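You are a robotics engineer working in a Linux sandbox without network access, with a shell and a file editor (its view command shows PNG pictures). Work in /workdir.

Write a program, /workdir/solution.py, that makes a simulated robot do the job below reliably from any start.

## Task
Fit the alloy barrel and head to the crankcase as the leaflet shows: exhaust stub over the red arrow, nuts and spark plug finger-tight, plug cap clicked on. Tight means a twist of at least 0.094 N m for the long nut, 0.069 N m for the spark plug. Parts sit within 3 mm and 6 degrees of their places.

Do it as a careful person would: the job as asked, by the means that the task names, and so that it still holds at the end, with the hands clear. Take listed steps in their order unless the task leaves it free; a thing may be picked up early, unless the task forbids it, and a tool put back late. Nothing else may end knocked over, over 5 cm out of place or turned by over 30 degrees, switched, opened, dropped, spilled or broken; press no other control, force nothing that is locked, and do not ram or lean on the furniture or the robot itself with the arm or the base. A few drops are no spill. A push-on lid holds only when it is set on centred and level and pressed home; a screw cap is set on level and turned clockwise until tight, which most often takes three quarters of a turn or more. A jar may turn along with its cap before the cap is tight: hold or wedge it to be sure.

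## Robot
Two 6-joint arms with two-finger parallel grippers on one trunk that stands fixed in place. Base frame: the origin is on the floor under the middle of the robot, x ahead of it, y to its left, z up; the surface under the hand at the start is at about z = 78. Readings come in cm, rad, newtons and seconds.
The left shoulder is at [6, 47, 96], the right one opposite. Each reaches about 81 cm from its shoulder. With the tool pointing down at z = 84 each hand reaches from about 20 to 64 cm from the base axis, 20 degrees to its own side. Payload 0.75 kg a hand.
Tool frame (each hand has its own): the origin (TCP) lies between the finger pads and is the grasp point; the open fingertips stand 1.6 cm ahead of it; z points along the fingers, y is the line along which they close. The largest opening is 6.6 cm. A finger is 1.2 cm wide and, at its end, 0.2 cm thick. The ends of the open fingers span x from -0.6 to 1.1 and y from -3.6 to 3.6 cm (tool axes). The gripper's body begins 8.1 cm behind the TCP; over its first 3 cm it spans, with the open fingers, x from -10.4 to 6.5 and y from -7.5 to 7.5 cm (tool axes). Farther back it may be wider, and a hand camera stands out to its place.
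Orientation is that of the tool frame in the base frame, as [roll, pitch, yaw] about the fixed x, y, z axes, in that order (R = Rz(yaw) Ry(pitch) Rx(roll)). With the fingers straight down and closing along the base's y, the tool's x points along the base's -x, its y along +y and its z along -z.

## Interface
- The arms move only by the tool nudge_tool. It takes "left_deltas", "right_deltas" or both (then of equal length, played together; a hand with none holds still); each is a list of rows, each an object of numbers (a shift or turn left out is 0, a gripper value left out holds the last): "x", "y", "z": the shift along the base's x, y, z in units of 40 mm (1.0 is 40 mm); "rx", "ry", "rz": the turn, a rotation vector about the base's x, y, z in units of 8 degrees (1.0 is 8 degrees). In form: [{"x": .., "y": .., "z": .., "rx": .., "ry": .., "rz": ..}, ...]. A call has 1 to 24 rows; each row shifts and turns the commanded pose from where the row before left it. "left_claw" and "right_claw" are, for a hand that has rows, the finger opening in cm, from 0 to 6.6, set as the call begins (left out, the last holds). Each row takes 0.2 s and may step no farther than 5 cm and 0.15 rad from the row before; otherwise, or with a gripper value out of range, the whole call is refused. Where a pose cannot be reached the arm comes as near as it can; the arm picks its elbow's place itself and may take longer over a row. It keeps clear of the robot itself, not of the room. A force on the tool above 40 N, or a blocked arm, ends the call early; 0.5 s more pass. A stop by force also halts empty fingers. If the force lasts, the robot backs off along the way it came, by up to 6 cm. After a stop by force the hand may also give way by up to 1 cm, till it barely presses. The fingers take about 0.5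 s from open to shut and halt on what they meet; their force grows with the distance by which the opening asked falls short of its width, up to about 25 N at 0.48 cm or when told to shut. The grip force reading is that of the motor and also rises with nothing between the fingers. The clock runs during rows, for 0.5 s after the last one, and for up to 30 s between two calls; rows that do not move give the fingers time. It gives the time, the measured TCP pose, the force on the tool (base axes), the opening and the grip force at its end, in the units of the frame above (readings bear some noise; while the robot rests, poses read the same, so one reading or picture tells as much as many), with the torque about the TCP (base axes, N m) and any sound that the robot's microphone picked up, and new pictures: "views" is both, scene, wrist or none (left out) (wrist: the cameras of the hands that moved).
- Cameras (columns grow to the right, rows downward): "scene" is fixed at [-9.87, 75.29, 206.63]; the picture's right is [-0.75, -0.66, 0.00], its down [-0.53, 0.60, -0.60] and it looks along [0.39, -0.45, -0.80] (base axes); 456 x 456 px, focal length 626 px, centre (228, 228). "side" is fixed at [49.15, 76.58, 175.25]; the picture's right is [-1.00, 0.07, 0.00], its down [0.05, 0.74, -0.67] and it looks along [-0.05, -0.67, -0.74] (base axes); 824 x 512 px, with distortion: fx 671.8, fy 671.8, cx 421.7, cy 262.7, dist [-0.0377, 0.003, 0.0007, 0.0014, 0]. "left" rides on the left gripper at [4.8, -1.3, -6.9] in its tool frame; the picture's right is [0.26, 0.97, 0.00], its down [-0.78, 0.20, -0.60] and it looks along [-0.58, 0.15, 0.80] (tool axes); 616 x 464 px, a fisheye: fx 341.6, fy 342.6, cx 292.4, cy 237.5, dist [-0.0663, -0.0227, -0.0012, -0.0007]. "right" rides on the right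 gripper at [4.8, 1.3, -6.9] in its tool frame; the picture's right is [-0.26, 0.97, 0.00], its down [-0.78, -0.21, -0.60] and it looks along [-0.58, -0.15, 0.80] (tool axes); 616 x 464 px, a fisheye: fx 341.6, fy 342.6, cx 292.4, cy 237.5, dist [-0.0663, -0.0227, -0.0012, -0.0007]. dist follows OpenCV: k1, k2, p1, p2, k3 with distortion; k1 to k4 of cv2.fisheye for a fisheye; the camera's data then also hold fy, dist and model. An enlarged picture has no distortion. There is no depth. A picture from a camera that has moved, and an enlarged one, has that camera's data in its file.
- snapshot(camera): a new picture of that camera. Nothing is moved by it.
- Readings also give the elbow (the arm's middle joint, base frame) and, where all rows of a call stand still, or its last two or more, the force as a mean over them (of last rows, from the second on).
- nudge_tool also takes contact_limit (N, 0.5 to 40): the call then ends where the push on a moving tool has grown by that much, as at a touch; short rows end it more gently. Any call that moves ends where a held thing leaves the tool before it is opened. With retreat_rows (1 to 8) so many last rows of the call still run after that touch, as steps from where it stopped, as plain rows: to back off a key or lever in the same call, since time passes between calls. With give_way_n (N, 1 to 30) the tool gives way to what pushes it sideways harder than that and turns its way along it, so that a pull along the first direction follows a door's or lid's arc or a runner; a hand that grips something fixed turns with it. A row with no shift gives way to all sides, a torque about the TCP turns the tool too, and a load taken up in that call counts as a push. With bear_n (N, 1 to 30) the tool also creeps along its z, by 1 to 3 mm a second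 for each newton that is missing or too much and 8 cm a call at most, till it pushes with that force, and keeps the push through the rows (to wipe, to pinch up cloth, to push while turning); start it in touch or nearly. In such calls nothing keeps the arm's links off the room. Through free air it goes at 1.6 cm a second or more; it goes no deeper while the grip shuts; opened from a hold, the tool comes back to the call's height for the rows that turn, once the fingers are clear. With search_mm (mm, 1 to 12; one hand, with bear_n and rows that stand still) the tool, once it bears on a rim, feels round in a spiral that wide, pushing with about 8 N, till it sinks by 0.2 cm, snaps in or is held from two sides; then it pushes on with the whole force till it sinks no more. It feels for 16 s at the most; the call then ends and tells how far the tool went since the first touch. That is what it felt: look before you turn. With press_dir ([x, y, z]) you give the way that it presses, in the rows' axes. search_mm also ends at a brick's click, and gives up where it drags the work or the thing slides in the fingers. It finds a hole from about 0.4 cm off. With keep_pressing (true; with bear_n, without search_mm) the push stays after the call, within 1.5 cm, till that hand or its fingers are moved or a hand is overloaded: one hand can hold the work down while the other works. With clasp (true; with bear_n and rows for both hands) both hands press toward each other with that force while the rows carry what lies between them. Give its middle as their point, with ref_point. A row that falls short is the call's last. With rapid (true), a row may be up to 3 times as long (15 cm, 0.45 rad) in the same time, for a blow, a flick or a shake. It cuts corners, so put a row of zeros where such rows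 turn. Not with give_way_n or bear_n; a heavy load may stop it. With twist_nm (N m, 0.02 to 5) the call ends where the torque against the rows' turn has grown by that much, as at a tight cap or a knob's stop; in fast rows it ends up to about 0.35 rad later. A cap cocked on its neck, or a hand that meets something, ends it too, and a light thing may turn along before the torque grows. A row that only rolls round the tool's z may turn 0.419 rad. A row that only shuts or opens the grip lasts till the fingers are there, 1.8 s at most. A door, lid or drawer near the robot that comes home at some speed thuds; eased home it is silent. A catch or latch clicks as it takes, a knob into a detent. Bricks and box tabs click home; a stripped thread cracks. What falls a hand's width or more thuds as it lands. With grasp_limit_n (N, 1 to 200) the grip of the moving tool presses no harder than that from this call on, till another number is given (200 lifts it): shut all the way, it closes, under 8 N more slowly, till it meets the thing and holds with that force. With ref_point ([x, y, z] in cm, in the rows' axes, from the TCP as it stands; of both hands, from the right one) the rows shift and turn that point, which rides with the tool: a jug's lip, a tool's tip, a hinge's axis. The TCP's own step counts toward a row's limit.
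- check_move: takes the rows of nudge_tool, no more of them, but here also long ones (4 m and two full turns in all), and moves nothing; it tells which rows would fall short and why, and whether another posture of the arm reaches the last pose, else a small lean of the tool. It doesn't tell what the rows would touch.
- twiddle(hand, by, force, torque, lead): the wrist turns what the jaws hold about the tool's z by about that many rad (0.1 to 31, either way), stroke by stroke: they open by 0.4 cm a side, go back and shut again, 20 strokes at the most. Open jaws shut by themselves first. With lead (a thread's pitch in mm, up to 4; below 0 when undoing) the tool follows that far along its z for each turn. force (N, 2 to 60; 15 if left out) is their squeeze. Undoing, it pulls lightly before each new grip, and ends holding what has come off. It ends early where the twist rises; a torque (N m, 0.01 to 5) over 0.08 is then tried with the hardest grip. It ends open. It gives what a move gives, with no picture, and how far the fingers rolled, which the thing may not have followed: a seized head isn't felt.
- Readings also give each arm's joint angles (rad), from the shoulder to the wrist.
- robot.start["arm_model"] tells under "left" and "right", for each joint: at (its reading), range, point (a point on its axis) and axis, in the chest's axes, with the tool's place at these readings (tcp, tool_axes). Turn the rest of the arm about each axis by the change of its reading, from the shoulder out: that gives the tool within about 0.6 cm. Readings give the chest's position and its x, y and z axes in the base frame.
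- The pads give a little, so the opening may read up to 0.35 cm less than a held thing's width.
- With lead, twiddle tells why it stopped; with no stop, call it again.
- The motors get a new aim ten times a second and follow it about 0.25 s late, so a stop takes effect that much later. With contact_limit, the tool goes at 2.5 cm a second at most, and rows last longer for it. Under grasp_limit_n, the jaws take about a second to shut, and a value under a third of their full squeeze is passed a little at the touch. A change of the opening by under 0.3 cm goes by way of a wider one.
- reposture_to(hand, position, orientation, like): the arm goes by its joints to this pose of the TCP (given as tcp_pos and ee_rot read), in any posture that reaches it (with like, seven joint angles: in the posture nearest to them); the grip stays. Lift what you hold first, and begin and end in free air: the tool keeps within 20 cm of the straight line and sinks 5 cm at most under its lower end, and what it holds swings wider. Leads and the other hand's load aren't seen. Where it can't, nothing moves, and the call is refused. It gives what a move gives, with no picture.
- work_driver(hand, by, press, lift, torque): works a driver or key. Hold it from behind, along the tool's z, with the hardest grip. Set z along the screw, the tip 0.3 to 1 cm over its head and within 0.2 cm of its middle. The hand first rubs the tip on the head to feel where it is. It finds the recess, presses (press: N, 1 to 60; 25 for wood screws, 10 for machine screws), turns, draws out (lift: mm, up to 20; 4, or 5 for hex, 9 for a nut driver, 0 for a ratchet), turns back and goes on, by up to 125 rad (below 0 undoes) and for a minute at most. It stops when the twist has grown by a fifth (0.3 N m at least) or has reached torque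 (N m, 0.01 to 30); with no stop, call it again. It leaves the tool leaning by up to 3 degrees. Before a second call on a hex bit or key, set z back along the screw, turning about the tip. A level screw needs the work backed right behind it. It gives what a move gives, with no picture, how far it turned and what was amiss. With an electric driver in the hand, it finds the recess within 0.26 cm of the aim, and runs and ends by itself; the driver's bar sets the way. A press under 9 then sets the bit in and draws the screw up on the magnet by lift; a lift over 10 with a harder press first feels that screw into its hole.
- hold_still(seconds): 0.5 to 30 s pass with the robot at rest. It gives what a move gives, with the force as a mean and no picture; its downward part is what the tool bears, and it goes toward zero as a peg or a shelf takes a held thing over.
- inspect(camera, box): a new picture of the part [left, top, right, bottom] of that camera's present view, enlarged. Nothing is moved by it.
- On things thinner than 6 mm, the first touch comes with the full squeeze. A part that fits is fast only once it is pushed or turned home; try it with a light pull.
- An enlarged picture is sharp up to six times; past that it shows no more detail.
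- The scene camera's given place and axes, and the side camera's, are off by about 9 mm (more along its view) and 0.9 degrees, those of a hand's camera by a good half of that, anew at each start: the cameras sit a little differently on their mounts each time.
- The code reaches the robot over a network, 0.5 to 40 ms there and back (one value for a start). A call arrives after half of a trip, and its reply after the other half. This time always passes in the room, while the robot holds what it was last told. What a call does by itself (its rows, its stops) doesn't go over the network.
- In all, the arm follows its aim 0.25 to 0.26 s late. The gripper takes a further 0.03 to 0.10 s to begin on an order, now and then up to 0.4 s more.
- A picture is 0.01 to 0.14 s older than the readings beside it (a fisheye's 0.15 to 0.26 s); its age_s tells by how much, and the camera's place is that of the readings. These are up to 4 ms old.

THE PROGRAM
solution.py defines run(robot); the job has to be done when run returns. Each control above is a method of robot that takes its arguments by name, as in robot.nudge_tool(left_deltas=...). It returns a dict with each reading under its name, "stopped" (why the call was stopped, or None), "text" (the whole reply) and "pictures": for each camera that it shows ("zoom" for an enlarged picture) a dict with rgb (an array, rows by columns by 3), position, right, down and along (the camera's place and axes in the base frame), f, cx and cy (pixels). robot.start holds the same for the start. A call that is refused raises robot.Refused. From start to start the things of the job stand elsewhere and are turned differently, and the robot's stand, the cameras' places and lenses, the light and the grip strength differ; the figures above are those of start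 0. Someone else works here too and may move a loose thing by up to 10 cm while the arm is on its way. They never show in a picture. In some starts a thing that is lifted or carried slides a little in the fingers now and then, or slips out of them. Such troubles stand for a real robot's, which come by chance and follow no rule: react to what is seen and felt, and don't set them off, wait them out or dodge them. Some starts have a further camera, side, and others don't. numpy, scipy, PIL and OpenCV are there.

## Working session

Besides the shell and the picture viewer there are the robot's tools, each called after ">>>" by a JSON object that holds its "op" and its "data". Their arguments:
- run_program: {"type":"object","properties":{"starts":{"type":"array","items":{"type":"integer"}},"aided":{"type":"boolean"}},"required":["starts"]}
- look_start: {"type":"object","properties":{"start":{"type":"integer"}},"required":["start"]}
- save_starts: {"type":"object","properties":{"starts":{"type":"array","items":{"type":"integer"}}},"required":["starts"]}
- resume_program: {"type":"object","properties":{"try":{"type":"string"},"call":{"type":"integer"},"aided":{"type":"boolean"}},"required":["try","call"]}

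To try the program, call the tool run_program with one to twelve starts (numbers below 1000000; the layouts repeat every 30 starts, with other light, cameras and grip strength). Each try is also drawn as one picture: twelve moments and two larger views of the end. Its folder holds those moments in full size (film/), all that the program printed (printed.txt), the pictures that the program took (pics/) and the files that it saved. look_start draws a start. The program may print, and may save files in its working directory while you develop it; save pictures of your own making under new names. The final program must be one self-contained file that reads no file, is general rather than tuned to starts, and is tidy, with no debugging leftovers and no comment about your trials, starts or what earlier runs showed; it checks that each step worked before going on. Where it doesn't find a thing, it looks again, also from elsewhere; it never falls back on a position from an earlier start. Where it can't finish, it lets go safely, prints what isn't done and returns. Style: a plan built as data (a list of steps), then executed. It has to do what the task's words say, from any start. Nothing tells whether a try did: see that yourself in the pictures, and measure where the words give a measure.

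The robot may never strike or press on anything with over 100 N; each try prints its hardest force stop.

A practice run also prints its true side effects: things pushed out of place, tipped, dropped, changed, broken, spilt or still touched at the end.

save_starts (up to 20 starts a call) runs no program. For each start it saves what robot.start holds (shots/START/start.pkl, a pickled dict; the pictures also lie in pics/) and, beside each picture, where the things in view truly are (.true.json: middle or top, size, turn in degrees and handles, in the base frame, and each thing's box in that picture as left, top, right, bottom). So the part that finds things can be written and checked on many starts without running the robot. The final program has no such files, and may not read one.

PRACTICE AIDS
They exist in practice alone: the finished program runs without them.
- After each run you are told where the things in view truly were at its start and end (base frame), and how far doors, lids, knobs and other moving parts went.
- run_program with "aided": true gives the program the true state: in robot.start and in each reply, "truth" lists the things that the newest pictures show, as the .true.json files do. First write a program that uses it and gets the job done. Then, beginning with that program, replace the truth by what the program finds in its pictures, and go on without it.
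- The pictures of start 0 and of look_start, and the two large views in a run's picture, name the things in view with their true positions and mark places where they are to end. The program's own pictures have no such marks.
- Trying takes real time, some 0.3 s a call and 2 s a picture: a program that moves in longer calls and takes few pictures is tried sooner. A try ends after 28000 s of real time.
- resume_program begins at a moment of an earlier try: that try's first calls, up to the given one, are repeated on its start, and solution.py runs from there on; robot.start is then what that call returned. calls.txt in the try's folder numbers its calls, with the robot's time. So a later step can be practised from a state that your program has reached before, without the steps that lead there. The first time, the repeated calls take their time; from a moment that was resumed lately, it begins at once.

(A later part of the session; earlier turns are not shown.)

>>> {"op": "run_program", "data": {"starts": [633,642,643,650,651,655]}}

```text
start 633: the program ran to its end; ended at 1791 s after 1363 calls; force stops 0; side effects: none; picture: runs/056_start633/film.png
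truly, at the start (base frame, cm): crankcase middle [54.0, 4.0, 89.2], turned -90.0 degrees; base gasket middle [41.2, 21.5, 80.1], turned -84.0 degrees; alloy barrel middle [60.5, -18.3, 83.2], turned 141.0 degrees; copper head gasket middle [55.0, 21.0, 80.0], turned -98.0 degrees; cylinder head middle [39.3, -23.5, 80.7], turned -78.0 degrees; long nut middle [43.6, 30.5, 80.7], turned 32.0 degrees; long nut middle [56.2, -6.5, 80.7], turned -78.0 degrees; long nut middle [36.3, -5.9, 80.7], turned -154.0 degrees; long nut middle [33.6, 26.2, 79.5], turned 45.0 degrees; spark plug middle [40.5, 39.5, 81.2], turned 37.0 degrees; plug cap middle [54.5, 28.7, 81.7], turned 158.0 degrees; engine parts board middle [49.0, 4.0, 79.3], turned -90.0 degrees
truly, at the end (base frame, cm): crankcase middle [41.4, -18.9, 89.2], turned 17.0 degrees; base gasket middle [41.4, -18.9, 90.1], turned -73.0 degrees; alloy barrel middle [41.6, -19.6, 92.9], turned 16.0 degrees; copper head gasket middle [41.4, -19.0, 97.0], turned -164.0 degrees; cylinder head middle [41.4, -19.0, 98.5], turned 16.0 degrees; long nut middle [44.9, -20.8, 99.7], turned 106.0 degrees; long nut middle [39.5, -22.4, 99.7], turned -8.0 degrees; long nut middle [43.3, -15.4, 99.7], turned 104.0 degrees; long nut middle [37.9, -17.0, 99.7], turned 90.0 degrees; spark plug middle [41.4, -19.0, 100.8], turned 168.0 degrees; plug cap middle [41.4, -19.0, 103.3], turned 26.0 degrees; vice jaw middle [31.9, -59.0, 85.0], slid to 0.0 (shut 0.0, open 8.0); vice screw bar middle [24.5, -59.0, 82.6], turned to 0.0 degrees (shut 0.0, open 200.0)
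truly, parts that move: vice jaw slides from 0 (shut) to 80 (open) mm: 0 at the start, 0 to 0 on the way, 0 at the end; vice screw bar turns from 0 (shut) to 200 (open) degrees: 0 at the start, 0 to 0 on the way, 0 at the end; top spares chest drawer slides from 0 (shut) to 315 (open) mm: 0 at the start, 0 to 0 on the way, 0 at the end
The top end is fitted.

start 642: the program ran to its end; ended at 1692 s after 1304 calls; force stops 0; side effects: none; picture: runs/056_start642/film.png
truly, at the start (base frame, cm): crankcase middle [54.0, -11.0, 89.2], turned -90.0 degrees; base gasket middle [41.2, 6.5, 80.1], turned -84.0 degrees; alloy barrel middle [61.2, -33.7, 83.2], turned 122.0 degrees; copper head gasket middle [55.0, 6.0, 80.0], turned -98.0 degrees; cylinder head middle [44.3, -37.0, 80.7], turned 4.0 degrees; long nut middle [34.4, -13.3, 79.5], turned 93.0 degrees; long nut middle [45.0, -17.0, 80.7], turned -4.0 degrees; long nut middle [37.5, -7.1, 80.7], turned 36.0 degrees; long nut middle [32.5, -5.0, 79.5], turned -179.0 degrees; spark plug middle [48.9, 23.1, 81.2], turned 135.0 degrees; plug cap middle [39.5, 17.1, 81.7], turned -82.0 degrees; engine parts board middle [49.0, -11.0, 79.3], turned -90.0 degrees
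truly, at the end (base frame, cm): crankcase middle [47.8, -28.4, 89.2], turned -37.0 degrees; base gasket middle [47.8, -28.4, 90.1], turned -127.0 degrees; alloy barrel middle [47.4, -28.9, 92.9], turned -37.0 degrees; copper head gasket middle [47.8, -28.4, 97.0], turned 53.0 degrees; cylinder head middle [47.7, -28.3, 98.5], turned -37.0 degrees; long nut middle [51.7, -27.8, 99.7], turned 17.0 degrees; long nut middle [48.3, -32.3, 99.7], turned -108.0 degrees; long nut middle [47.2, -24.5, 99.7], turned -46.0 degrees; long nut middle [43.8, -28.9, 99.7], turned 147.0 degrees; spark plug middle [47.7, -28.3, 100.8], turned -155.0 degrees; plug cap middle [47.7, -28.3, 103.3], turned -117.0 degrees
truly, parts that move: vice jaw slides from 0 (shut) to 80 (open) mm: 0 at the start, 0 to 0 on the way, 0 at the end; vice screw bar turns from 0 (shut) to 200 (open) degrees: 0 at the start, 0 to 0 on the way, 0 at the end; top spares chest drawer slides from 0 (shut) to 315 (open) mm: 0 at the start, 0 to 0 on the way, 0 at the end
The top end is fitted.

start 643: the program ran to its end; ended at 1779 s after 1343 calls; force stops 0; side effects: none; picture: runs/056_start643/film.png
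truly, at the start (base frame, cm): crankcase middle [54.0, 4.0, 89.2], turned -90.0 degrees; base gasket middle [41.2, 21.5, 80.1], turned -84.0 degrees; alloy barrel middle [59.2, -15.8, 83.2], turned 126.0 degrees; copper head gasket middle [55.0, 21.0, 80.0], turned -98.0 degrees; cylinder head middle [40.6, -25.4, 80.7], turned -15.0 degrees; long nut middle [50.3, 29.7, 80.7], turned 1.0 degrees; long nut middle [33.3, -11.9, 79.5], turned 59.0 degrees; long nut middle [38.4, 31.8, 80.7], turned -25.0 degrees; long nut middle [36.7, -2.2, 80.7], turned 20.0 degrees; spark plug middle [59.6, 29.0, 82.4], turned 71.0 degrees; plug cap middle [59.1, 32.9, 81.7], turned 144.0 degrees; engine parts board middle [49.0, 4.0, 79.3], turned -90.0 degrees
truly, at the end (base frame, cm): crankcase middle [43.2, -21.8, 89.2], turned -31.0 degrees; base gasket middle [43.1, -21.8, 90.1], turned -31.0 degrees; alloy barrel middle [42.8, -22.4, 92.9], turned -30.0 degrees; copper head gasket middle [43.3, -21.8, 97.0], turned -121.0 degrees; cylinder head middle [43.2, -21.7, 98.5], turned -31.0 degrees; long nut middle [44.1, -25.7, 99.7], turned 13.0 degrees; long nut middle [47.0, -20.9, 99.7], turned -79.0 degrees; long nut middle [42.2, -18.0, 99.7], turned 92.0 degrees; long nut middle [39.3, -22.8, 99.7], turned -27.0 degrees; spark plug middle [43.2, -21.7, 100.8], turned 41.0 degrees; plug cap middle [43.2, -21.7, 103.3], turned 174.0 degrees; vice jaw middle [31.9, -59.0, 85.0], slid to 0.0 (shut 0.0, open 8.0); vice screw bar middle [24.5, -59.0, 82.6], turned to 0.0 degrees (shut 0.0, open 200.0)
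truly, parts that move: vice jaw slides from 0 (shut) to 80 (open) mm: 0 at the start, 0 to 0 on the way, 0 at the end; vice screw bar turns from 0 (shut) to 200 (open) degrees: 0 at the start, 0 to 0 on the way, 0 at the end; top spares chest drawer slides from 0 (shut) to 315 (open) mm: 0 at the start, 0 to 0 on the way, 0 at the end
The top end is fitted.

start 650: the program ran to its end; ended at 1898 s after 1430 calls; force stops 0; side effects: none; picture: runs/056_start650/film.png
truly, at the start (base frame, cm): crankcase middle [54.0, -1.0, 89.2], turned -90.0 degrees; base gasket middle [41.2, 16.5, 80.1], turned -84.0 degrees; alloy barrel middle [61.6, -28.4, 83.2], turned 150.0 degrees; copper head gasket middle [55.0, 16.0, 80.0], turned -98.0 degrees; cylinder head middle [41.8, -21.0, 80.7], turned -85.0 degrees; long nut middle [32.8, -3.7, 79.5], turned -95.0 degrees; long nut middle [34.0, 27.3, 79.5], turned -105.0 degrees; long nut middle [44.3, -11.2, 80.7], turned 14.0 degrees; long nut middle [64.5, -14.9, 79.5], turned -36.0 degrees; spark plug middle [44.3, 2.8, 82.4], turned 59.0 degrees; plug cap middle [49.6, 29.7, 81.7], turned 45.0 degrees; engine parts board middle [49.0, -1.0, 79.3], turned -90.0 degrees
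truly, at the end (base frame, cm): crankcase middle [43.5, -20.8, 89.2], turned -3.0 degrees; base gasket middle [43.5, -20.9, 90.1], turned 177.0 degrees; alloy barrel middle [43.4, -21.5, 92.9], turned -3.0 degrees; copper head gasket middle [43.5, -20.8, 97.0], turned -94.0 degrees; cylinder head middle [43.5, -20.7, 98.5], turned -4.0 degrees; long nut middle [40.9, -17.9, 99.7], turned -148.0 degrees; long nut middle [46.2, -23.8, 99.7], turned 59.0 degrees; long nut middle [46.5, -18.2, 99.7], turned -16.0 degrees; long nut middle [40.6, -23.5, 99.7], turned -112.0 degrees; spark plug middle [43.5, -20.7, 100.8], turned -79.0 degrees; plug cap middle [43.5, -20.7, 103.3], turned -167.0 degrees; vice jaw middle [32.0, -64.0, 85.0], slid to 0.0 (shut 0.0, open 8.0); vice screw bar middle [24.5, -64.0, 82.6], turned to 0.0 degrees (shut 0.0, open 200.0)
truly, parts that move: vice jaw slides from 0 (shut) to 80 (open) mm: 0 at the start, 0 to 0 on the way, 0 at the end; vice screw bar turns from 0 (shut) to 200 (open) degrees: 0 at the start, 0 to 0 on the way, 0 at the end; top spares chest drawer slides from 0 (shut) to 315 (open) mm: 0 at the start, 0 to 0 on the way, 0 at the end
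Setback in 'draw the crankcase within reach': the right arm was stopped in row 3 (right hand): the held thing left the tool; the commanded pose is now the measured one
Setback in 'run a long nut down': the right arm was stopped in row 16 (right hand): the held thing left the tool; the commanded pose is now the measured one
Setback in 'run a long nut down': the right arm was stopped in row 3 (right hand): the held thing left the tool; the commanded pose is now the measured one
Setback in 'run a long nut down': the right arm was stopped in row 4 (right hand): the held thing left the tool; the commanded pose is now the measured one
Setback in 'screw the spark plug in': the right arm was stopped in row 10 (right hand): the held thing left the tool; the commanded pose is now the measured one
The top end is fitted.

start 651: the program ran to its end; ended at 2005 s after 1537 calls; force stops 0; side effects: none; picture: runs/056_start651/film.png
truly, at the start (base frame, cm): crankcase middle [54.0, 4.0, 89.2], turned -90.0 degrees; base gasket middle [41.2, 21.5, 80.1], turned -84.0 degrees; alloy barrel middle [61.2, -15.2, 83.2], turned -4.0 degrees; copper head gasket middle [55.0, 21.0, 80.0], turned -98.0 degrees; cylinder head middle [39.9, -24.2, 80.7], turned 96.0 degrees; long nut middle [34.7, 11.7, 79.5], turned -126.0 degrees; long nut middle [50.1, 32.2, 80.7], turned -65.0 degrees; long nut middle [41.3, -16.0, 80.7], turned -174.0 degrees; long nut middle [52.3, -21.3, 80.7], turned 146.0 degrees; spark plug middle [37.0, 35.4, 82.4], turned 69.0 degrees; plug cap middle [40.7, 39.3, 80.5], turned -107.0 degrees; engine parts board middle [49.0, 4.0, 79.3], turned -90.0 degrees
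truly, at the end (base frame, cm): crankcase middle [41.2, -19.0, 89.2], turned 19.0 degrees; base gasket middle [41.2, -19.1, 90.1], turned -162.0 degrees; alloy barrel middle [41.4, -19.7, 92.9], turned 19.0 degrees; copper head gasket middle [41.2, -19.1, 97.0], turned 19.0 degrees; cylinder head middle [41.2, -19.1, 98.5], turned -162.0 degrees; long nut middle [37.6, -17.2, 99.7], turned 31.0 degrees; long nut middle [44.7, -20.7, 99.7], turned 141.0 degrees; long nut middle [42.9, -15.4, 99.7], turned -132.0 degrees; long nut middle [39.4, -22.5, 99.7], turned 111.0 degrees; spark plug middle [41.2, -19.1, 100.8], turned -162.0 degrees; plug cap middle [41.2, -19.1, 103.3], turned 2.0 degrees; vice jaw middle [31.9, -59.0, 85.0], slid to 0.0 (shut 0.0, open 8.0); vice screw bar middle [24.5, -59.0, 82.6], turned to 0.0 degrees (shut 0.0, open 200.0)
truly, parts that move: vice jaw slides from 0 (shut) to 80 (open) mm: 0 at the start, 0 to 0 on the way, 0 at the end; vice screw bar turns from 0 (shut) to 200 (open) degrees: 0 at the start, 0 to 0 on the way, 0 at the end; top spares chest drawer slides from 0 (shut) to 315 (open) mm: 0 at the start, 0 to 0 on the way, 0 at the end; parts scale tare button slides from 0 (shut) to 2 (open) mm: -0 at the start, -0 to -0 on the way, -0 at the end
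Setback in 'fit the base gasket': the base gasket has to be taken in another way
Setback in 'fit the base gasket': the right arm was stopped in row 5 (right hand): the held thing left the tool; the commanded pose is now the measured one
The top end is fitted.

start 655: the program ran to its end; ended at 1892 s after 1433 calls; force stops 0; side effects: none; picture: runs/056_start655/film.png
truly, at the start (base frame, cm): crankcase middle [59.0, -11.0, 89.2], turned -90.0 degrees; base gasket middle [46.2, 6.5, 80.1], turned -84.0 degrees; alloy barrel middle [61.6, -36.9, 83.2], turned -26.0 degrees; copper head gasket middle [60.0, 6.0, 80.0], turned -98.0 degrees; cylinder head middle [42.9, -28.8, 80.7], turned -82.0 degrees; long nut middle [65.8, 14.5, 80.7], turned -29.0 degrees; long nut middle [54.3, 14.9, 80.7], turned -146.0 degrees; long nut middle [56.1, -20.9, 80.7], turned -60.0 degrees; long nut middle [42.1, -4.2, 80.7], turned -69.0 degrees; spark plug middle [38.6, 3.6, 81.2], turned 104.0 degrees; plug cap middle [60.9, 14.3, 81.7], turned 47.0 degrees; parts scale tare button middle [64.9, 59.5, 79.9], slid to -0.0 (shut 0.0, open 0.2); engine parts board middle [54.0, -11.0, 79.3], turned -90.0 degrees
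truly, at the end (base frame, cm): crankcase middle [49.2, -31.5, 89.2], turned -17.0 degrees; base gasket middle [49.2, -31.4, 90.1], turned -107.0 degrees; alloy barrel middle [48.9, -32.1, 92.9], turned -17.0 degrees; copper head gasket middle [49.1, -31.5, 97.0], turned 163.0 degrees; cylinder head middle [49.1, -31.6, 98.5], turned -17.0 degrees; long nut middle [51.0, -34.9, 99.7], turned -115.0 degrees; long nut middle [47.3, -28.0, 99.7], turned -165.0 degrees; long nut middle [52.6, -29.6, 99.7], turned 74.0 degrees; long nut middle [45.7, -33.3, 99.7], turned -101.0 degrees; spark plug middle [49.1, -31.6, 100.8], turned 103.0 degrees; plug cap middle [49.1, -31.6, 103.3], turned 1.0 degrees
truly, parts that move: parts scale tare button slides from 0 (shut) to 2 (open) mm: -0 at the start, -0 to -0 on the way, -0 at the end; vice jaw slides from 0 (shut) to 80 (open) mm: 0 at the start, 0 to 0 on the way, 0 at the end; vice screw bar turns from 0 (shut) to 200 (open) degrees: 0 at the start, 0 to 0 on the way, 0 at the end
Setback in 'run a long nut down': the left arm was stopped in row 9 (left hand): the held thing left the tool; the commanded pose is now the measured one
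Setback in 'tighten a long nut': the right arm was stopped in row 7 (right hand): the held thing left the tool; the commanded pose is now the measured one
The top end is fitted.
```

```bash
cd /workdir && cat src/g_scene.py | sed -n 1,150p; cat tools/ck.py
```

```text
# ---------------------------------------------------------------- the scene, and ways through it

TRANSIT = 2.0           # room kept on the way from one place to another
SAFE_HEIGHT = 102.0     # what the hand keeps above while the scene is unknown


class Thing:
    """A thing of the job. Its pose is None while unknown, and follows that of its carrier."""

    def __init__(self, kind, pose=None):
        self.kind = kind
        self.carrier = None     # what it is mounted on
        self.place = pose       # its pose on the carrier, or else in the base frame
        self.last = None        # where it was before it went missing
        self.seat = None        # the seat that it is meant for
        self.misses = []        # the tool's poses in failed tries to take it

    @property
    def pose(self):
        if self.carrier is None:
            return self.place
        return None if self.carrier.pose is None else self.carrier.pose @ self.place

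    @pose.setter
    def pose(self, pose):
        self.place = pose if self.carrier is None else inv(self.carrier.pose) @ pose

    def rest_on(self, carrier):
        pose, self.carrier = self.pose, carrier
        self.pose = pose

    def middle(self):
        return apply(self.pose, self.kind.middle)

    def lose(self):
        if self.pose is not None:
            self.last, self.carrier, self.place = self.middle(), None, None


class Scene:
    """Where things are, and how an arm gets about between them."""

    def __init__(self, arms):
        self.arms = arms
        self.board, self.engine = Thing(WORKPLACE), Thing(CRANKCASE)
        self.parts = [Thing(kind) for kind in PARTS]
        self.surveyed = False
        self.chance = np.random.default_rng(0)

    def standing(self, *but):
        """The known things that are in no hand, but for these."""
        skip = list(but) + [arm.held for arm in self.arms]
        return [thing for thing in [self.board, self.engine] + self.parts
                if thing.pose is not None and thing not in skip]

    def mounted(self):
        return [part for part in self.parts if part.carrier is not None]

    def assembly(self, thing, riders):
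        """A thing with others that are on it, as one kind of thing, which fits less exactly."""
        shape = Shape(1.0).add(thing.kind.shape, np.eye(4))
        for rider in riders:
            shape.add(rider.kind.shape, inv(thing.pose) @ rider.pose)
        kind = Kind(thing.kind.name, shape)
        kind.fair = 0.5
        return kind

    def on_board(self, points):
        """Points in the board's frame."""
        return apply(inv(self.board.pose), points)

    def pegs(self):
        """The corners of the pegs and blocks that stand on the board."""
        return apply(self.board.pose, np.concatenate(FIXTURES.solids[:len(PEGS + RISERS)]))

    def nearest_arms(self, point):
        return sorted(self.arms, key=lambda arm: norm(point - arm.shoulder) + 5 * arm.outward)

    def inside_board(self, point):
        """How far a point lies inside the board's rim; negative beside it."""
        return (BOARD_HALF - np.abs(self.on_board(point)[:2])).min()

    def engine_tops(self, kind):
        """The levels high up on the engine on which a thing may come to lie."""
        tops = [apply(part.pose, 2 * part.kind.middle)[2] for part in self.mounted() if part.kind.weight]
        return [self.engine.pose[2, 3] + (STUD_TOP if kind.radius > 2 else 19.0)] + tops

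    def levels(self, kind, point):
        """The levels on which a thing near a point may rest."""
        if self.board.pose is None:
            return [BOARD_TOP]
        if point[2] > BOARD_TOP + DECK + 1:
            return self.engine_tops(kind)
        inside = self.inside_board(point)
        levels = [BOARD_TOP] * int(inside > -kind.size) + [TABLE] * int(inside < 2.5 - kind.foot)
        if self.engine.pose is not None and norm((point - self.engine.middle())[:2]) < 11:
            levels.append(BOARD_TOP + PLATE_TOP)
        return levels + [BOARD_TOP + RISER_HEIGHT] * int(kind in GASKETS)

    def settled(self, kind, pose):
        """The exact pose of a thing that rests flat at about this pose; the same pose if it leans."""
        middle, up = apply(pose, kind.middle), pose[:3, 2]
        raised = norm(self.on_board(middle)[:2] - RISERS, axis=1).min() < 5
        for rest, level in itertools.product(kind.rests, (TABLE, BOARD_TOP, BOARD_TOP + RISER_HEIGHT * raised)):
            height = level + apply(rest, kind.middle)[2]
            if abs(middle[2] - height) < 0.3 and abs(tilt_of(pose) - tilt_of(rest)) * kind.radius < 0.15:
                yaw = math.atan2(up[0], -up[1]) if tilt_of(rest) > 1 else yaw_of(pose)
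                return flat(*middle[:2], level, yaw) @ rest
        return pose

    def clearance(self, arm, q, opening=None, load=None, things=None):
        """The least gap between the things and an arm with its load (points in the tool's frame)."""
        links = [arm.stand() @ pose for pose in link_poses(q + arm.errors[:6])]
        balls = hand_balls(round(arm.opening if opening is None else opening, 1), arm.outward)
        if load is not None:
            balls = np.r_[balls, at_height(load, 0)]
        forearm = np.linspace(links[2][:3, 3], links[3][:3, 3], 10)
        points = np.r_[apply(links[-1], balls[:, :3]), forearm]
        radii = np.r_[balls[:, 3], np.full(len(forearm), 4.0)]
        least = 2 * TRANSIT if self.surveyed else (points[:, 2] - radii).min() - SAFE_HEIGHT
        for thing in self.standing() if things is None else things:
            local = apply(inv(thing.pose), points)
            near = norm(local - thing.kind.middle, axis=1) - radii < thing.kind.size + least + 0.3
            if near.any():
                least = min(least, (thing.kind.bulk.gap(local[near]) - radii[near]).min())
        return least

    def might_fit(self, arm, tools, openings, things):
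        """A quick test of which tool poses leave the hand clear of the things."""
        balls = np.array([hand_balls(round(opening, 1), arm.outward)[:70] for opening in openings]).reshape(-1, 70, 4)
        points = (balls[..., :3] @ tools[:, :3, :3].transpose(0, 2, 1) + tools[:, None, :3, 3]).reshape(-1, 3)
        radii, hit = balls[..., 3].ravel(), np.zeros(len(points), bool)
        for thing in things:
            local = apply(inv(thing.pose), points)
            near = norm(local - thing.kind.middle, axis=1) - radii < thing.kind.size + 1
            hit[near] |= thing.kind.bulk.gap(local[near]) < radii[near]
        return ~hit.reshape(-1, 70).any(axis=1)

    def reach(self, arm, pose, rise, opening, things, load=None):
        """The joint angles for a pose that the tool can come straight down to from rise higher."""
        q, above = arm.solve(pose), arm.solve(shift(0, 0, rise) @ pose)
        if q is None or above is None or np.abs(q - above).max() > 1:
            return None
        if self.clearance(arm, q, opening, None, things) < 0.0:
            return None
        path = arm.line(pose, shift(0, 0, rise) @ pose)
        free = path and all(self.clearance(arm, step, opening, load, things) > 0.15 for step in path)
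        return q if free else None

    def home(self, arm):
exec(open('/workdir/tools/env.py').read())
def loadck(path):
    I={**{k.name:k for k in PARTS+[CRANKCASE,WORKPLACE]},'robot':None,**{f'seat{i}':s[2] for i,s in reversed(list(enumerate(PLAN))) if len(s)>2}}
    class Un(pickle.Unpickler):
        def persistent_load(s,k): return globals()[k[4:]] if k.startswith('cls:') else I[k]
    return Un(open(path,'rb')).load()[0]
def records(p):
    f=open(p,'rb')
    while f.peek(1): yield pickle.load(f)
def views(run,**want):
    out=[]
    for z in records(run+'/views.pkl'):
        if all(z.get(k)==v for k,v in want.items()):
            v=View(dict(rgb=cv2.imdecode(z['jpg'],1),f=z['f'],cx=z['cx'],cy=z['cy']),z['pose'],[(fingers(z['w']),z['tool'])] if 'tool' in z else []);v.z=z;out.append(v)
    return out
```

```bash
cd /workdir && grep -l "DROP" runs/*/log.txt | wc -l; grep "DROP" runs/*/log.txt | grep -E "head |barrel" | grep -v gasket | cut -c1-170; echo
```

```text
12
runs/055_start600/log.txt:[420 551s]  DROP alloy barrel [ 43.05 -54.44  90.81] y-143.1 t2.2 engine [ 49.99 -32.93]
runs/055_start603/log.txt:[211 313s]  DROP cylinder head [ 44.64 -33.58  91.04] y92.6 t0.7 engine [53.91  4.22]
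runs/055_start608/log.txt:[162 251s]  DROP alloy barrel [ 47.46 -40.56  88.12] y-52.2 t22.2 engine [54.27  4.12]
runs/055_start608/log.txt:[745 968s]  DROP cylinder head [ 51.29 -34.34 103.31] y160.4 t11.5 engine [ 41.98 -19.07]
runs/055_start611/log.txt:[192 273s]  DROP alloy barrel [ 58.09 -34.12  88.5 ] y-9.7 t1.6 engine [48.43 -7.92]
runs/055_start611/log.txt:[580 755s]  DROP cylinder head [ 35.28 -33.55  97.63] y105.7 t0.4 engine [ 45.59 -22.7 ]
runs/055_start612/log.txt:[452 602s]  DROP alloy barrel [ 47.42 -38.57 106.2 ] y-152.4 t1.2 engine [ 48.02 -27.3 ]
runs/055_start613/log.txt:[204 301s]  DROP cylinder head [ 48.59 -37.44  96.51] y127.7 t7.9 engine [53.99  4.12]
runs/055_start615/log.txt:[220 295s]  DROP cylinder head [ 46.69 -43.6   84.72] y132.6 t0.4 engine [56.65 -9.93]
runs/055_start628/log.txt:[170 257s]  DROP alloy barrel [ 40.57 -57.44  87.38] y-106.0 t27.0 engine [ 53.44 -16.29]
runs/055_start629/log.txt:[172 265s]  DROP alloy barrel [ 43.16 -51.12  85.9 ] y4.7 t15.4 engine [49.59 -5.48]
runs/055_start629/log.txt:[197 299s]  DROP cylinder head [ 47.71 -46.6   92.89] y83.1 t5.3 engine [49.56 -5.51]
```

```bash
cd /workdir && cat exp/dev.py; sed -n 150,234p src/g_scene.py
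```

```text
import pickle,os,time,glob,traceback
np.set_printoptions(suppress=True,linewidth=200,precision=2)
class Proxy:
    def __init__(s,r): s.r=r;s.n=0;s.start=r.start;s.Refused=r.Refused;s.truth=r.start.get('truth',[]);s.t=r.start['t']
    def __getattr__(s,k):
        def f(**a):
            if time.time()-T0>LIMIT+300: raise RuntimeError('time')
            s.n+=1
            try: o=getattr(s.r,k)(**a)
            except s.Refused as e: log('  REFUSED',k,e);raise
            s.t=o.get('t',s.t)
            if o.get('truth') and k=='inspect': s.truth=o['truth']
            tx=[l for l in o['text'].split('\n') if l and not l.startswith(('left_','right_','t:','chest','truth'))] if k not in('inspect','snapshot') else []
            if (o.get('stopped') and 'torque grew' not in o['stopped']) or k not in('nudge_tool','inspect','snapshot','reposture_to') or any('joints allow' not in l and 'stopped' not in l for l in tx): log(' ',k,{x:y for x,y in a.items() if 'deltas' not in x},'|'.join(l for l in tx if 'joints allow' not in l)[:600])
            return o
        return f
LOGF=open('log.txt','w')
def log(*a): print(f'[{P.n} {P.t:.0f}s]',*a,file=LOGF,flush=True)
def pp(kind,T): return f'{apply(T,kind.middle)} y{yaw_of(T)/DEG:.1f} t{tilt_of(T)/DEG:.1f}'
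def tru(kind,T):
    c=[t for t in P.truth if t['name']==kind.name]
    if not c: return ''
    t=min(c,key=lambda t:norm(t['centre']-apply(T,kind.middle)));return f"| true {t['centre']} y{t.get('yaw')} t{t.get('tilt')} z{t.get('foot_top_z')}"
def keep(view,items,tag,**more):
    img=view.rgb.copy()
    for sh,po in items:
        for p in view.outline(sh,po)[1]: cv2.circle(img,tuple(np.round(p*16).astype(int)),16,(255,0,255),-1,cv2.LINE_AA,4)
    cv2.putText(img,f'{P.n} {tag}',(5,22),0,.7,(255,255,0),2);cv2.imwrite(f'o_{P.n:04d}.jpg',img[...,::-1])
    pickle.dump((dict(n=P.n,jpg=cv2.imencode('.jpg',view.rgb,[cv2.IMWRITE_JPEG_QUALITY,97,cv2.IMWRITE_JPEG_SAMPLING_FACTOR,cv2.IMWRITE_JPEG_SAMPLING_FACTOR_444])[1],f=view.f,cx=view.centre[0]+.5,cy=view.centre[1]+.5,pose=view.pose,tag=tag,fit=[po for _,po in items],truth=P.truth,**more)),VIEWS);VIEWS.flush()
VIEWS=open('views.pkl','wb');LAST={}
def patch(cls,name):
    old=getattr(cls,name)
    def deco(f): setattr(cls,name,lambda *a,**k:f(old,*a,**k))
    return deco
_refit=refit
def refit(*a,**k):
    LAST['kind']=a[1];LAST['screens']=a[5];LAST['fit']=_refit(*a,**k);return LAST['fit']
@patch(Sight,'refit')
def _(old,s,arm,thing,poses,*a,**k):
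    v,f=old(s,arm,thing,poses,*a,**k)
    if v is None: log('   refit',thing.kind.name,'out of view');return v,f
    g=LAST['fit'];held=arm.held is thing;K=thing.kind;R=arm.tool()[:3,:3] if held else np.eye(3)
    keep(v,[(LAST['kind'].shape,g.pose)],f'{K.name} {merit(g):.2f}',kind=K.name,tool=arm.tool(),w=arm.opening,held=held,start=poses[0])
    log('   grip' if held else '   refit',arm.side[0],K.name,f'm{merit(g):.2f} n{g.count}','' if f else 'BAD','d',(apply(g.pose,K.middle)-apply(poses[0],K.middle))@R,(turn_of(g.pose@inv(poses[0]))@R/DEG).round(1),pp(K,g.pose),tru(K,g.pose),f'w{arm.opening}' if held else '')
    return v,f
@patch(Sight,'convinces')
def _(old,s,arm,v,K,g):
    r=old(s,arm,v,K,g);keep(v,[(K.shape,g.pose)],f'? {K.name} {merit(g):.2f} {r}',kind=K.name,tool=arm.tool(),w=arm.opening,wood=s.woods[arm]);log('   examine',arm.side[0],K.name,f'm{merit(g):.2f} n{g.count}',r,pp(K,g.pose),tru(K,g.pose));return r
@patch(Sight,'identify')
def _(old,s,arm,v,missing,*a):
    keep(v,[],'sweep',tool=arm.tool(),w=arm.opening,wood=s.woods[arm],board=s.scene.board.pose);log('  sweep',arm.side[0],v.on_level(v.size/2,79.2)[0],[t.kind.name for t in missing]);return old(s,arm,v,missing,*a)
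@patch(Hands,'approach')
def _(old,s,arm,thing,pinch):
    ck();log(' PICK',arm.side,thing.kind.name,pp(thing.kind,thing.pose),f'lean {180-tilt_of(thing.pose@pinch.pose)/DEG:.0f} use {pinch.use} cost {pinch.cost:.1f}');return old(s,arm,thing,pinch)
@patch(Hands,'release')
def _(old,s,arm,*a):
    log(' RELEASE',arm.held.kind.name,pp(arm.held.kind,arm.tool()@arm.grip),'w',arm.opening,'F',arm.force);return old(s,arm,*a)
@patch(Arm,'settle')
def _(old,s,pose,within=.06,point=(0,0,0),*a,**k):
    n=P.n;r=old(s,pose,within,point,*a,**k);log('   settle',r,P.n-n,apply(s.tool(),point)-apply(pose,point),(turn_of(s.tool()@inv(pose))/DEG).round(1));return r
@patch(Arm,'sink')
def _(old,s,*a,**k):
    T=s.tool();r=old(s,*a,**k);log('   sink left',round(r,2),'moved',(s.tool()-T)[:3,3],(turn_of(s.tool()@inv(T))/DEG).round(1),'F',s.force);return r
@patch(Job,'insert')
def _(old,s,seat,*a):
    ck();log(' INSERT',seat.kind.name);return old(s,seat,*a)
@patch(Sight,'sight_fingers')
def _(old,s,arm):
    r=old(s,arm);log('   fingers',arm.side,r,arm.errors[9:12],arm.errors[12:]/DEG);return r
@patch(Arm,'roll')
def _(old,s,by,*a,**k):
    q=s.q[5];m=s.torque[2];r=old(s,by,*a,**k)
    if by>0 or r: log(f'   roll {q:.2f}>{s.q[5]:.2f}','STOP' if r else '','lag',round(s.lead()[5]*1000),'Mz',f'{m}/{s.torque[2]}','w',s.opening,'tip',round(apply(inv(LAST['job'].scene.engine.pose)@s.tool(),EZ*TIP)[2],2))
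    return r
@patch(Arm,'anchor')
def _(old,s):
    q,was=s.q,s.adrift;old(s)
    if was and (s.adrift or np.abs(s.q-q).max()>.012): log('   anchor',s.side,s.adrift,((s.q-q)*1000).round())
@patch(Sight,'find_stub')
def _(old,s,b):
    y=yaw_of(b.pose);old(s,b);log('   stub',round(wrap(yaw_of(b.pose)-y)/DEG),pp(BARREL,b.pose),tru(BARREL,b.pose))
@patch(Sight,'find_board')
def _(old,s):
    old(s);t=[t for t in P.truth if 'board' in t['name']];log('   BOARD',s.scene.board.pose[:2,3],round(yaw_of(s.scene.board.pose)/DEG,1),t and (t[0]['centre'],t[0]['yaw']+90))
def _ids(): return {**{k.name:k for k in PARTS+[CRANKCASE,WORKPLACE]},'robot':P,**{f'seat{i}':s[2] for i,s in reversed(list(enumerate(PLAN))) if len(s)>2}}
def ck():
    I={id(v):k for k,v in _ids().items()}
    class Pk(pickle.Pickler):
        def persistent_id(s,o): return I.get(id(o)) or ('cls:'+o.__name__ if isinstance(o,type) and globals().get(o.__name__) is o else None)
    with open(f'ck_{P.n:04d}.pkl','wb') as f: Pk(f).dump((LAST['job'],LAST['step'],P.n))
def begin(robot):
    global P
    P=Proxy(robot)
    if robot.start['t']>0:
        I=_ids()
        class Un(pickle.Unpickler):
            def persistent_load(s,k): return globals()[k[4:]] if k.startswith('cls:') else I[k]
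        job,step,P.n=Un(open(open('/workdir/resume.txt').read().strip(),'rb')).load()
        if os.path.exists('/workdir/fix.py'): exec(open('/workdir/fix.py').read(),globals(),dict(job=job))
        for a in job.scene.arms:
            q=a.q
            if 'left_tcp_pos' in robot.start: a.take(robot.start);log('resumed',a.side,(a.q-q)*1000)
    else: job,step=Job(P),0
    for a in job.scene.arms: a.lens={**a.lens,'rgb':a.lens['rgb'][:,:,:0]}
    LAST.update(job=job,step=step);return job,step
def end(): log('cpu',round(time.process_time()))
_print=print
def print(*a,**k):
    if not k: log('!!',*a)
    e=__import__('sys').exc_info()[1]
    if e is not None and not k and not isinstance(e,(Setback,P.Refused)): log('BUG',traceback.format_exc());_print('BUG')
    _print(*a,**k)
@patch(Job,'recover')
def _(old,s):
    ck();log(' RECOVER');return old(s)
def steps(job,first,last,recover=False):
    for i in range(first,last):
        LAST['step']=i;ck();log('STEP',i,PLAN[i][0],'cpu',round(time.process_time()))
        if recover and i==first: job.attempt('recover',Job.recover)
        if not job.attempt(*PLAN[i]): _print('FAILED',i,PLAN[i][0]);return False
        if i==0: log([(a.errors[:6]/DEG).round(1) for a in job.scene.arms],pp(WORKPLACE,job.scene.board.pose))
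        if time.time()-T0>LIMIT: _print('TIME',i);return False
    LAST['step']=last;ck();_print('DONE');return True
T0=time.time();LIMIT=6000
    def home(self, arm):
        return arm.solve(arm.leaning([30, 34 * arm.outward, 113], 5 * DEG))

    def waypoints(self, arm, goal):
        """Postures by way of which an arm might get to a goal: raised, drawn in, swung aside, at random,
        and with the hand tucked in to spare the shoulder."""
        nodes = [arm.q, goal]
        for q in np.linspace(arm.q, goal, 4):
            nodes += [q + [0, -up, 0, 0, up, 0] for up in (0.07, 0.15, 0.27, 0.42, 0.6)]
            nodes += [q + [0, -up - 0.2, 0.35, 0, up - 0.15, 0] for up in (0.0, 0.2)]
            nodes.append(np.r_[q[0], self.home(arm)[1:5], q[5]])
            nodes += list(q + self.chance.normal([0, -0.25, 0, 0, 0.1, 0], 0.2, (4, 6)))
        for q, aside, up in itertools.product((arm.q, goal), (-0.1, 0.1), (0.04, 0.3)):
            nodes.append(q + [aside, -up, 0.05, 0, up - 0.05, 0])
        if arm.burden(arm.q) > HEAVY:
            swing, shoulder, elbow, *wrist = arm.q
            for aside in (0, 0.15, -0.15, -0.3, -0.5, -0.7):
                nodes.append([swing + aside, shoulder, elbow, *wrist])
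                nodes += [[swing + aside, shoulder - up, elbow + down + up, 0, HIGHEST[4], wrist[2]]
                          for up, down in ((0, -0.2), (0, 0), (0, 0.2), (0.2, -0.1), (0.4, -0.1))]
        return np.r_[nodes[:2], np.clip(nodes[2:], np.minimum(LOWEST, arm.q), HIGHEST)]

    def way(self, arm, goal, room):
        """A short way to a posture that soon gains this room, keeps a load over the table and does
        not raise a heavily laden shoulder; None if there is none."""
        load, nodes = arm.load(), self.waypoints(arm, goal)
        places = np.array([arm.tool(q)[:3, 3] for q in nodes])
        levers = np.array([50, 50, 40, 20, 20, 10])
        ends = [(q, self.clearance(arm, q, load=load) - 0.15) for q in nodes[:2]]

        def needed(q):
            return min([room] + [gap + 0.025 * room ** 2 * norm((q - end) * levers) for end, gap in ends])

        @functools.lru_cache(None)
        def free(i, j):
            steps = np.linspace(nodes[i], nodes[j], int(norm((nodes[i] - nodes[j]) * levers) / 1.5) + 2)
            return all(self.clearance(arm, q, load=load) >= needed(q) for q in self.chance.permutation(steps))

        costs = norm(places - places[:, None], axis=2) + 4 * norm(nodes - nodes[:, None], axis=2) + 2
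        if arm.held:
            costs[:, self.on_board(places)[:, 0] < -BOARD_HALF[0]] += 100
            excess = np.maximum([arm.burden(q) - HEAVY for q in nodes], 0)
            costs += 400 * np.maximum(nodes[:, 1:2] - nodes[:, 1], 0) * np.maximum.outer(excess, excess) ** 2
        while True:
            lengths, before = dijkstra(costs, indices=0, return_predecessors=True)
            if not np.isfinite(lengths[1]):
                return None
            way = [1]
            while way[0] != 0:
                way.insert(0, before[way[0]])
            blocked = next((edge for edge in zip(way, way[1:]) if not free(*edge)), None)
            if blocked is None:
                return nodes[way[1:]]
            costs[blocked] = costs[blocked[::-1]] = np.inf

    def route(self, arm, goal):
        for room in (TRANSIT, 0.7 * TRANSIT, 0.4 * TRANSIT, 0.15 * TRANSIT):
            way = self.way(arm, goal, room)
            if way is not None:
                return way
        raise Setback(f"the {arm.side} arm finds no free way")

    def back_off(self, arm):
        """Raises a hand till it is clear of everything, with its load."""
        for _ in range(8):
            if self.clearance(arm, arm.q, load=arm.load()) > 0.6:
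                break
            arm.hoist(2.0)

    def travel(self, arm, goal):
        arm.anchor()
        arm.follow(self.route(arm, goal), 12.0 if arm.held else 16.0)

    def park(self, arm):
        if np.abs(arm.q - self.home(arm)).max() > 0.2:
            self.travel(arm, self.home(arm))

    def go(self, arm, goal):
        """Takes an arm to a posture, once the other one is out of the way."""
        if goal is None:
            raise Setback(f"the {arm.side} arm cannot reach far enough")
        for other in self.arms:
            if other is not arm:
                self.park(other)
        self.travel(arm, goal)
```

```bash
cd /workdir && for s in 608 629 613; do echo == $s; awk '/DROP cylinder/{f=1} f' runs/055_start$s/log.txt | grep -vE "settle|anchor" | head -14 | cut -c1-230; ls runs/055_start$s/ck_* | tail -7 | tr '\n' ' '; echo; done
```

```text
== 608
[745 968s]  DROP cylinder head [ 51.29 -34.34 103.31] y160.4 t11.5 engine [ 41.98 -19.07]
[746 970s]   nudge_tool {'right_claw': 6.6} heard: thud
[747 971s] !! Setback in 'fit the head': d
[747 971s]  RECOVER
[753 978s]    refit r crankcase m0.79 n478  d [-0.06  0.03  0.02] [ 0.2 -0.  -0.1] [ 41.89 -19.01  89.19] y13.4 t0.2 | true [41.7, -19.2, 89.2] y14.0 t0 z[79.2, 99.3] 
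[759 992s]   sweep r [ 46.87 -37.45  79.2 ] ['cylinder head']
[762 995s]   sweep r [ 57.42 -22.25  79.2 ] ['cylinder head']
[766 1002s]   sweep r [ 57.02 -51.36  79.2 ] ['cylinder head']
[770 1007s]   sweep r [42.83 -9.44 79.2 ] ['cylinder head']
[773 1009s]   sweep r [56.58 -6.31 79.2 ] ['cylinder head']
[776 1012s]   sweep r [ 35.45 -21.51  79.2 ] ['cylinder head']
[780 1018s]   sweep l [43.78 19.03 79.2 ] ['cylinder head']
[784 1022s]   sweep r [ 37.83 -21.12  79.2 ] ['cylinder head']
[788 1027s]   sweep l [49.66 36.48 79.2 ] ['cylinder head']
runs/055_start608/ck_0693.pkl runs/055_start608/ck_0708.pkl runs/055_start608/ck_0726.pkl runs/055_start608/ck_0744.pkl runs/055_start608/ck_0747.pkl runs/055_start608/ck_0976.pkl runs/055_start608/ck_1211.pkl 
== 629
[197 299s]  DROP cylinder head [ 47.71 -46.6   92.89] y83.1 t5.3 engine [49.56 -5.51]
[199 302s] !! Setback in 'draw the crankcase within reach': d
[199 302s]  RECOVER
[205 310s]    refit r crankcase m0.95 n441  d [0.09 0.07 0.04] [-0.1  0.  -0.2] [49.65 -5.44 89.2 ] y-89.5 t0.1 | true [49.0, -6.0, 89.2] y-90.0 t0 z[79.2, 99.3] 
[211 318s]   sweep r [ 46.41 -40.74  79.2 ] ['cylinder head']
[214 322s]   sweep r [ 50.84 -59.94  79.2 ] ['cylinder head']
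[217 326s]   sweep r [ 34.67 -20.14  79.2 ] ['cylinder head']
[220 329s]   sweep r [ 55.13 -22.48  79.2 ] ['cylinder head']
[221 329s]    examine r cylinder head m0.33 n152 False [ 61.86 -48.9   79.42] y96.2 t3.3 | true [59.9, -48.3, 79.7] y94.0 t177 z[77.9, 81.5]
[224 333s]   sweep r [ 32.86 -48.48  79.2 ] ['cylinder head']
[225 333s]    examine r cylinder head m0.32 n83 False [ 62.35 -47.76  79.48] y4.9 t0.9 | true [59.9, -48.3, 79.7] y94.0 t177 z[77.9, 81.5]
[229 339s]   sweep r [ 53.41 -56.03  79.2 ] ['cylinder head']
[233 344s]   sweep r [41.86  1.22 79.2 ] ['cylinder head']
[234 344s]    examine r cylinder head m0.36 n152 False [54.54 29.98 80.98] y24.8 t18.8 | true [59.9, -48.3, 79.7] y94.0 t177 z[77.9, 81.5]
runs/055_start629/ck_0000.pkl runs/055_start629/ck_0109.pkl runs/055_start629/ck_0152.pkl runs/055_start629/ck_0174.pkl runs/055_start629/ck_0183.pkl runs/055_start629/ck_0199.pkl runs/055_start629/ck_0426.pkl 
== 613
[204 301s]  DROP cylinder head [ 48.59 -37.44  96.51] y127.7 t7.9 engine [53.99  4.12]
[206 304s] !! Setback in 'draw the crankcase within reach': d
[206 304s]  RECOVER
[212 311s]    refit r crankcase m0.95 n518  d [-0.04 -0.04  0.01] [-0. -0. -0.] [53.94  4.08 89.17] y-90.0 t0.1 | true [54.0, 4.0, 89.2] y-90.0 t0 z[79.2, 99.3] 
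[215 315s]    examine r cylinder head m0.28 n86 False [ 44.23 -39.92  82.12] y96.2 t14.3 | true [41.6, -37.7, 83.7] y-111.0 t73 z[76.9, 90.5]
[218 319s]   sweep r [ 46.73 -29.99  79.2 ] ['cylinder head']
[219 319s]    examine r cylinder head m0.26 n98 False [ 42.48 -39.5   79.46] y98.6 t0.9 | true [41.6, -37.7, 83.7] y-111.0 t73 z[76.9, 90.5]
[222 322s]   sweep r [ 55.77 -43.03  79.2 ] ['cylinder head']
[223 322s]    examine r cylinder head m0.42 n146 False [ 42.19 -39.94  79.43] y96.0 t1.5 | true [41.6, -37.7, 83.7] y-111.0 t73 z[76.9, 90.5]
[226 329s]   sweep r [ 50.23 -11.13  79.2 ] ['cylinder head']
[229 333s]   sweep r [ 55.25 -61.16  79.2 ] ['cylinder head']
[232 337s]   sweep r [ 60.6  -23.95  79.2 ] ['cylinder head']
[236 342s]   sweep l [45.6  13.73 79.2 ] ['cylinder head']
[240 346s]   sweep r [ 33.01 -40.07  79.2 ] ['cylinder head']
runs/055_start613/ck_0000.pkl runs/055_start613/ck_0108.pkl runs/055_start613/ck_0157.pkl runs/055_start613/ck_0191.pkl runs/055_start613/ck_0206.pkl runs/055_start613/ck_0425.pkl runs/055_start613/ck_0659.pkl 
```

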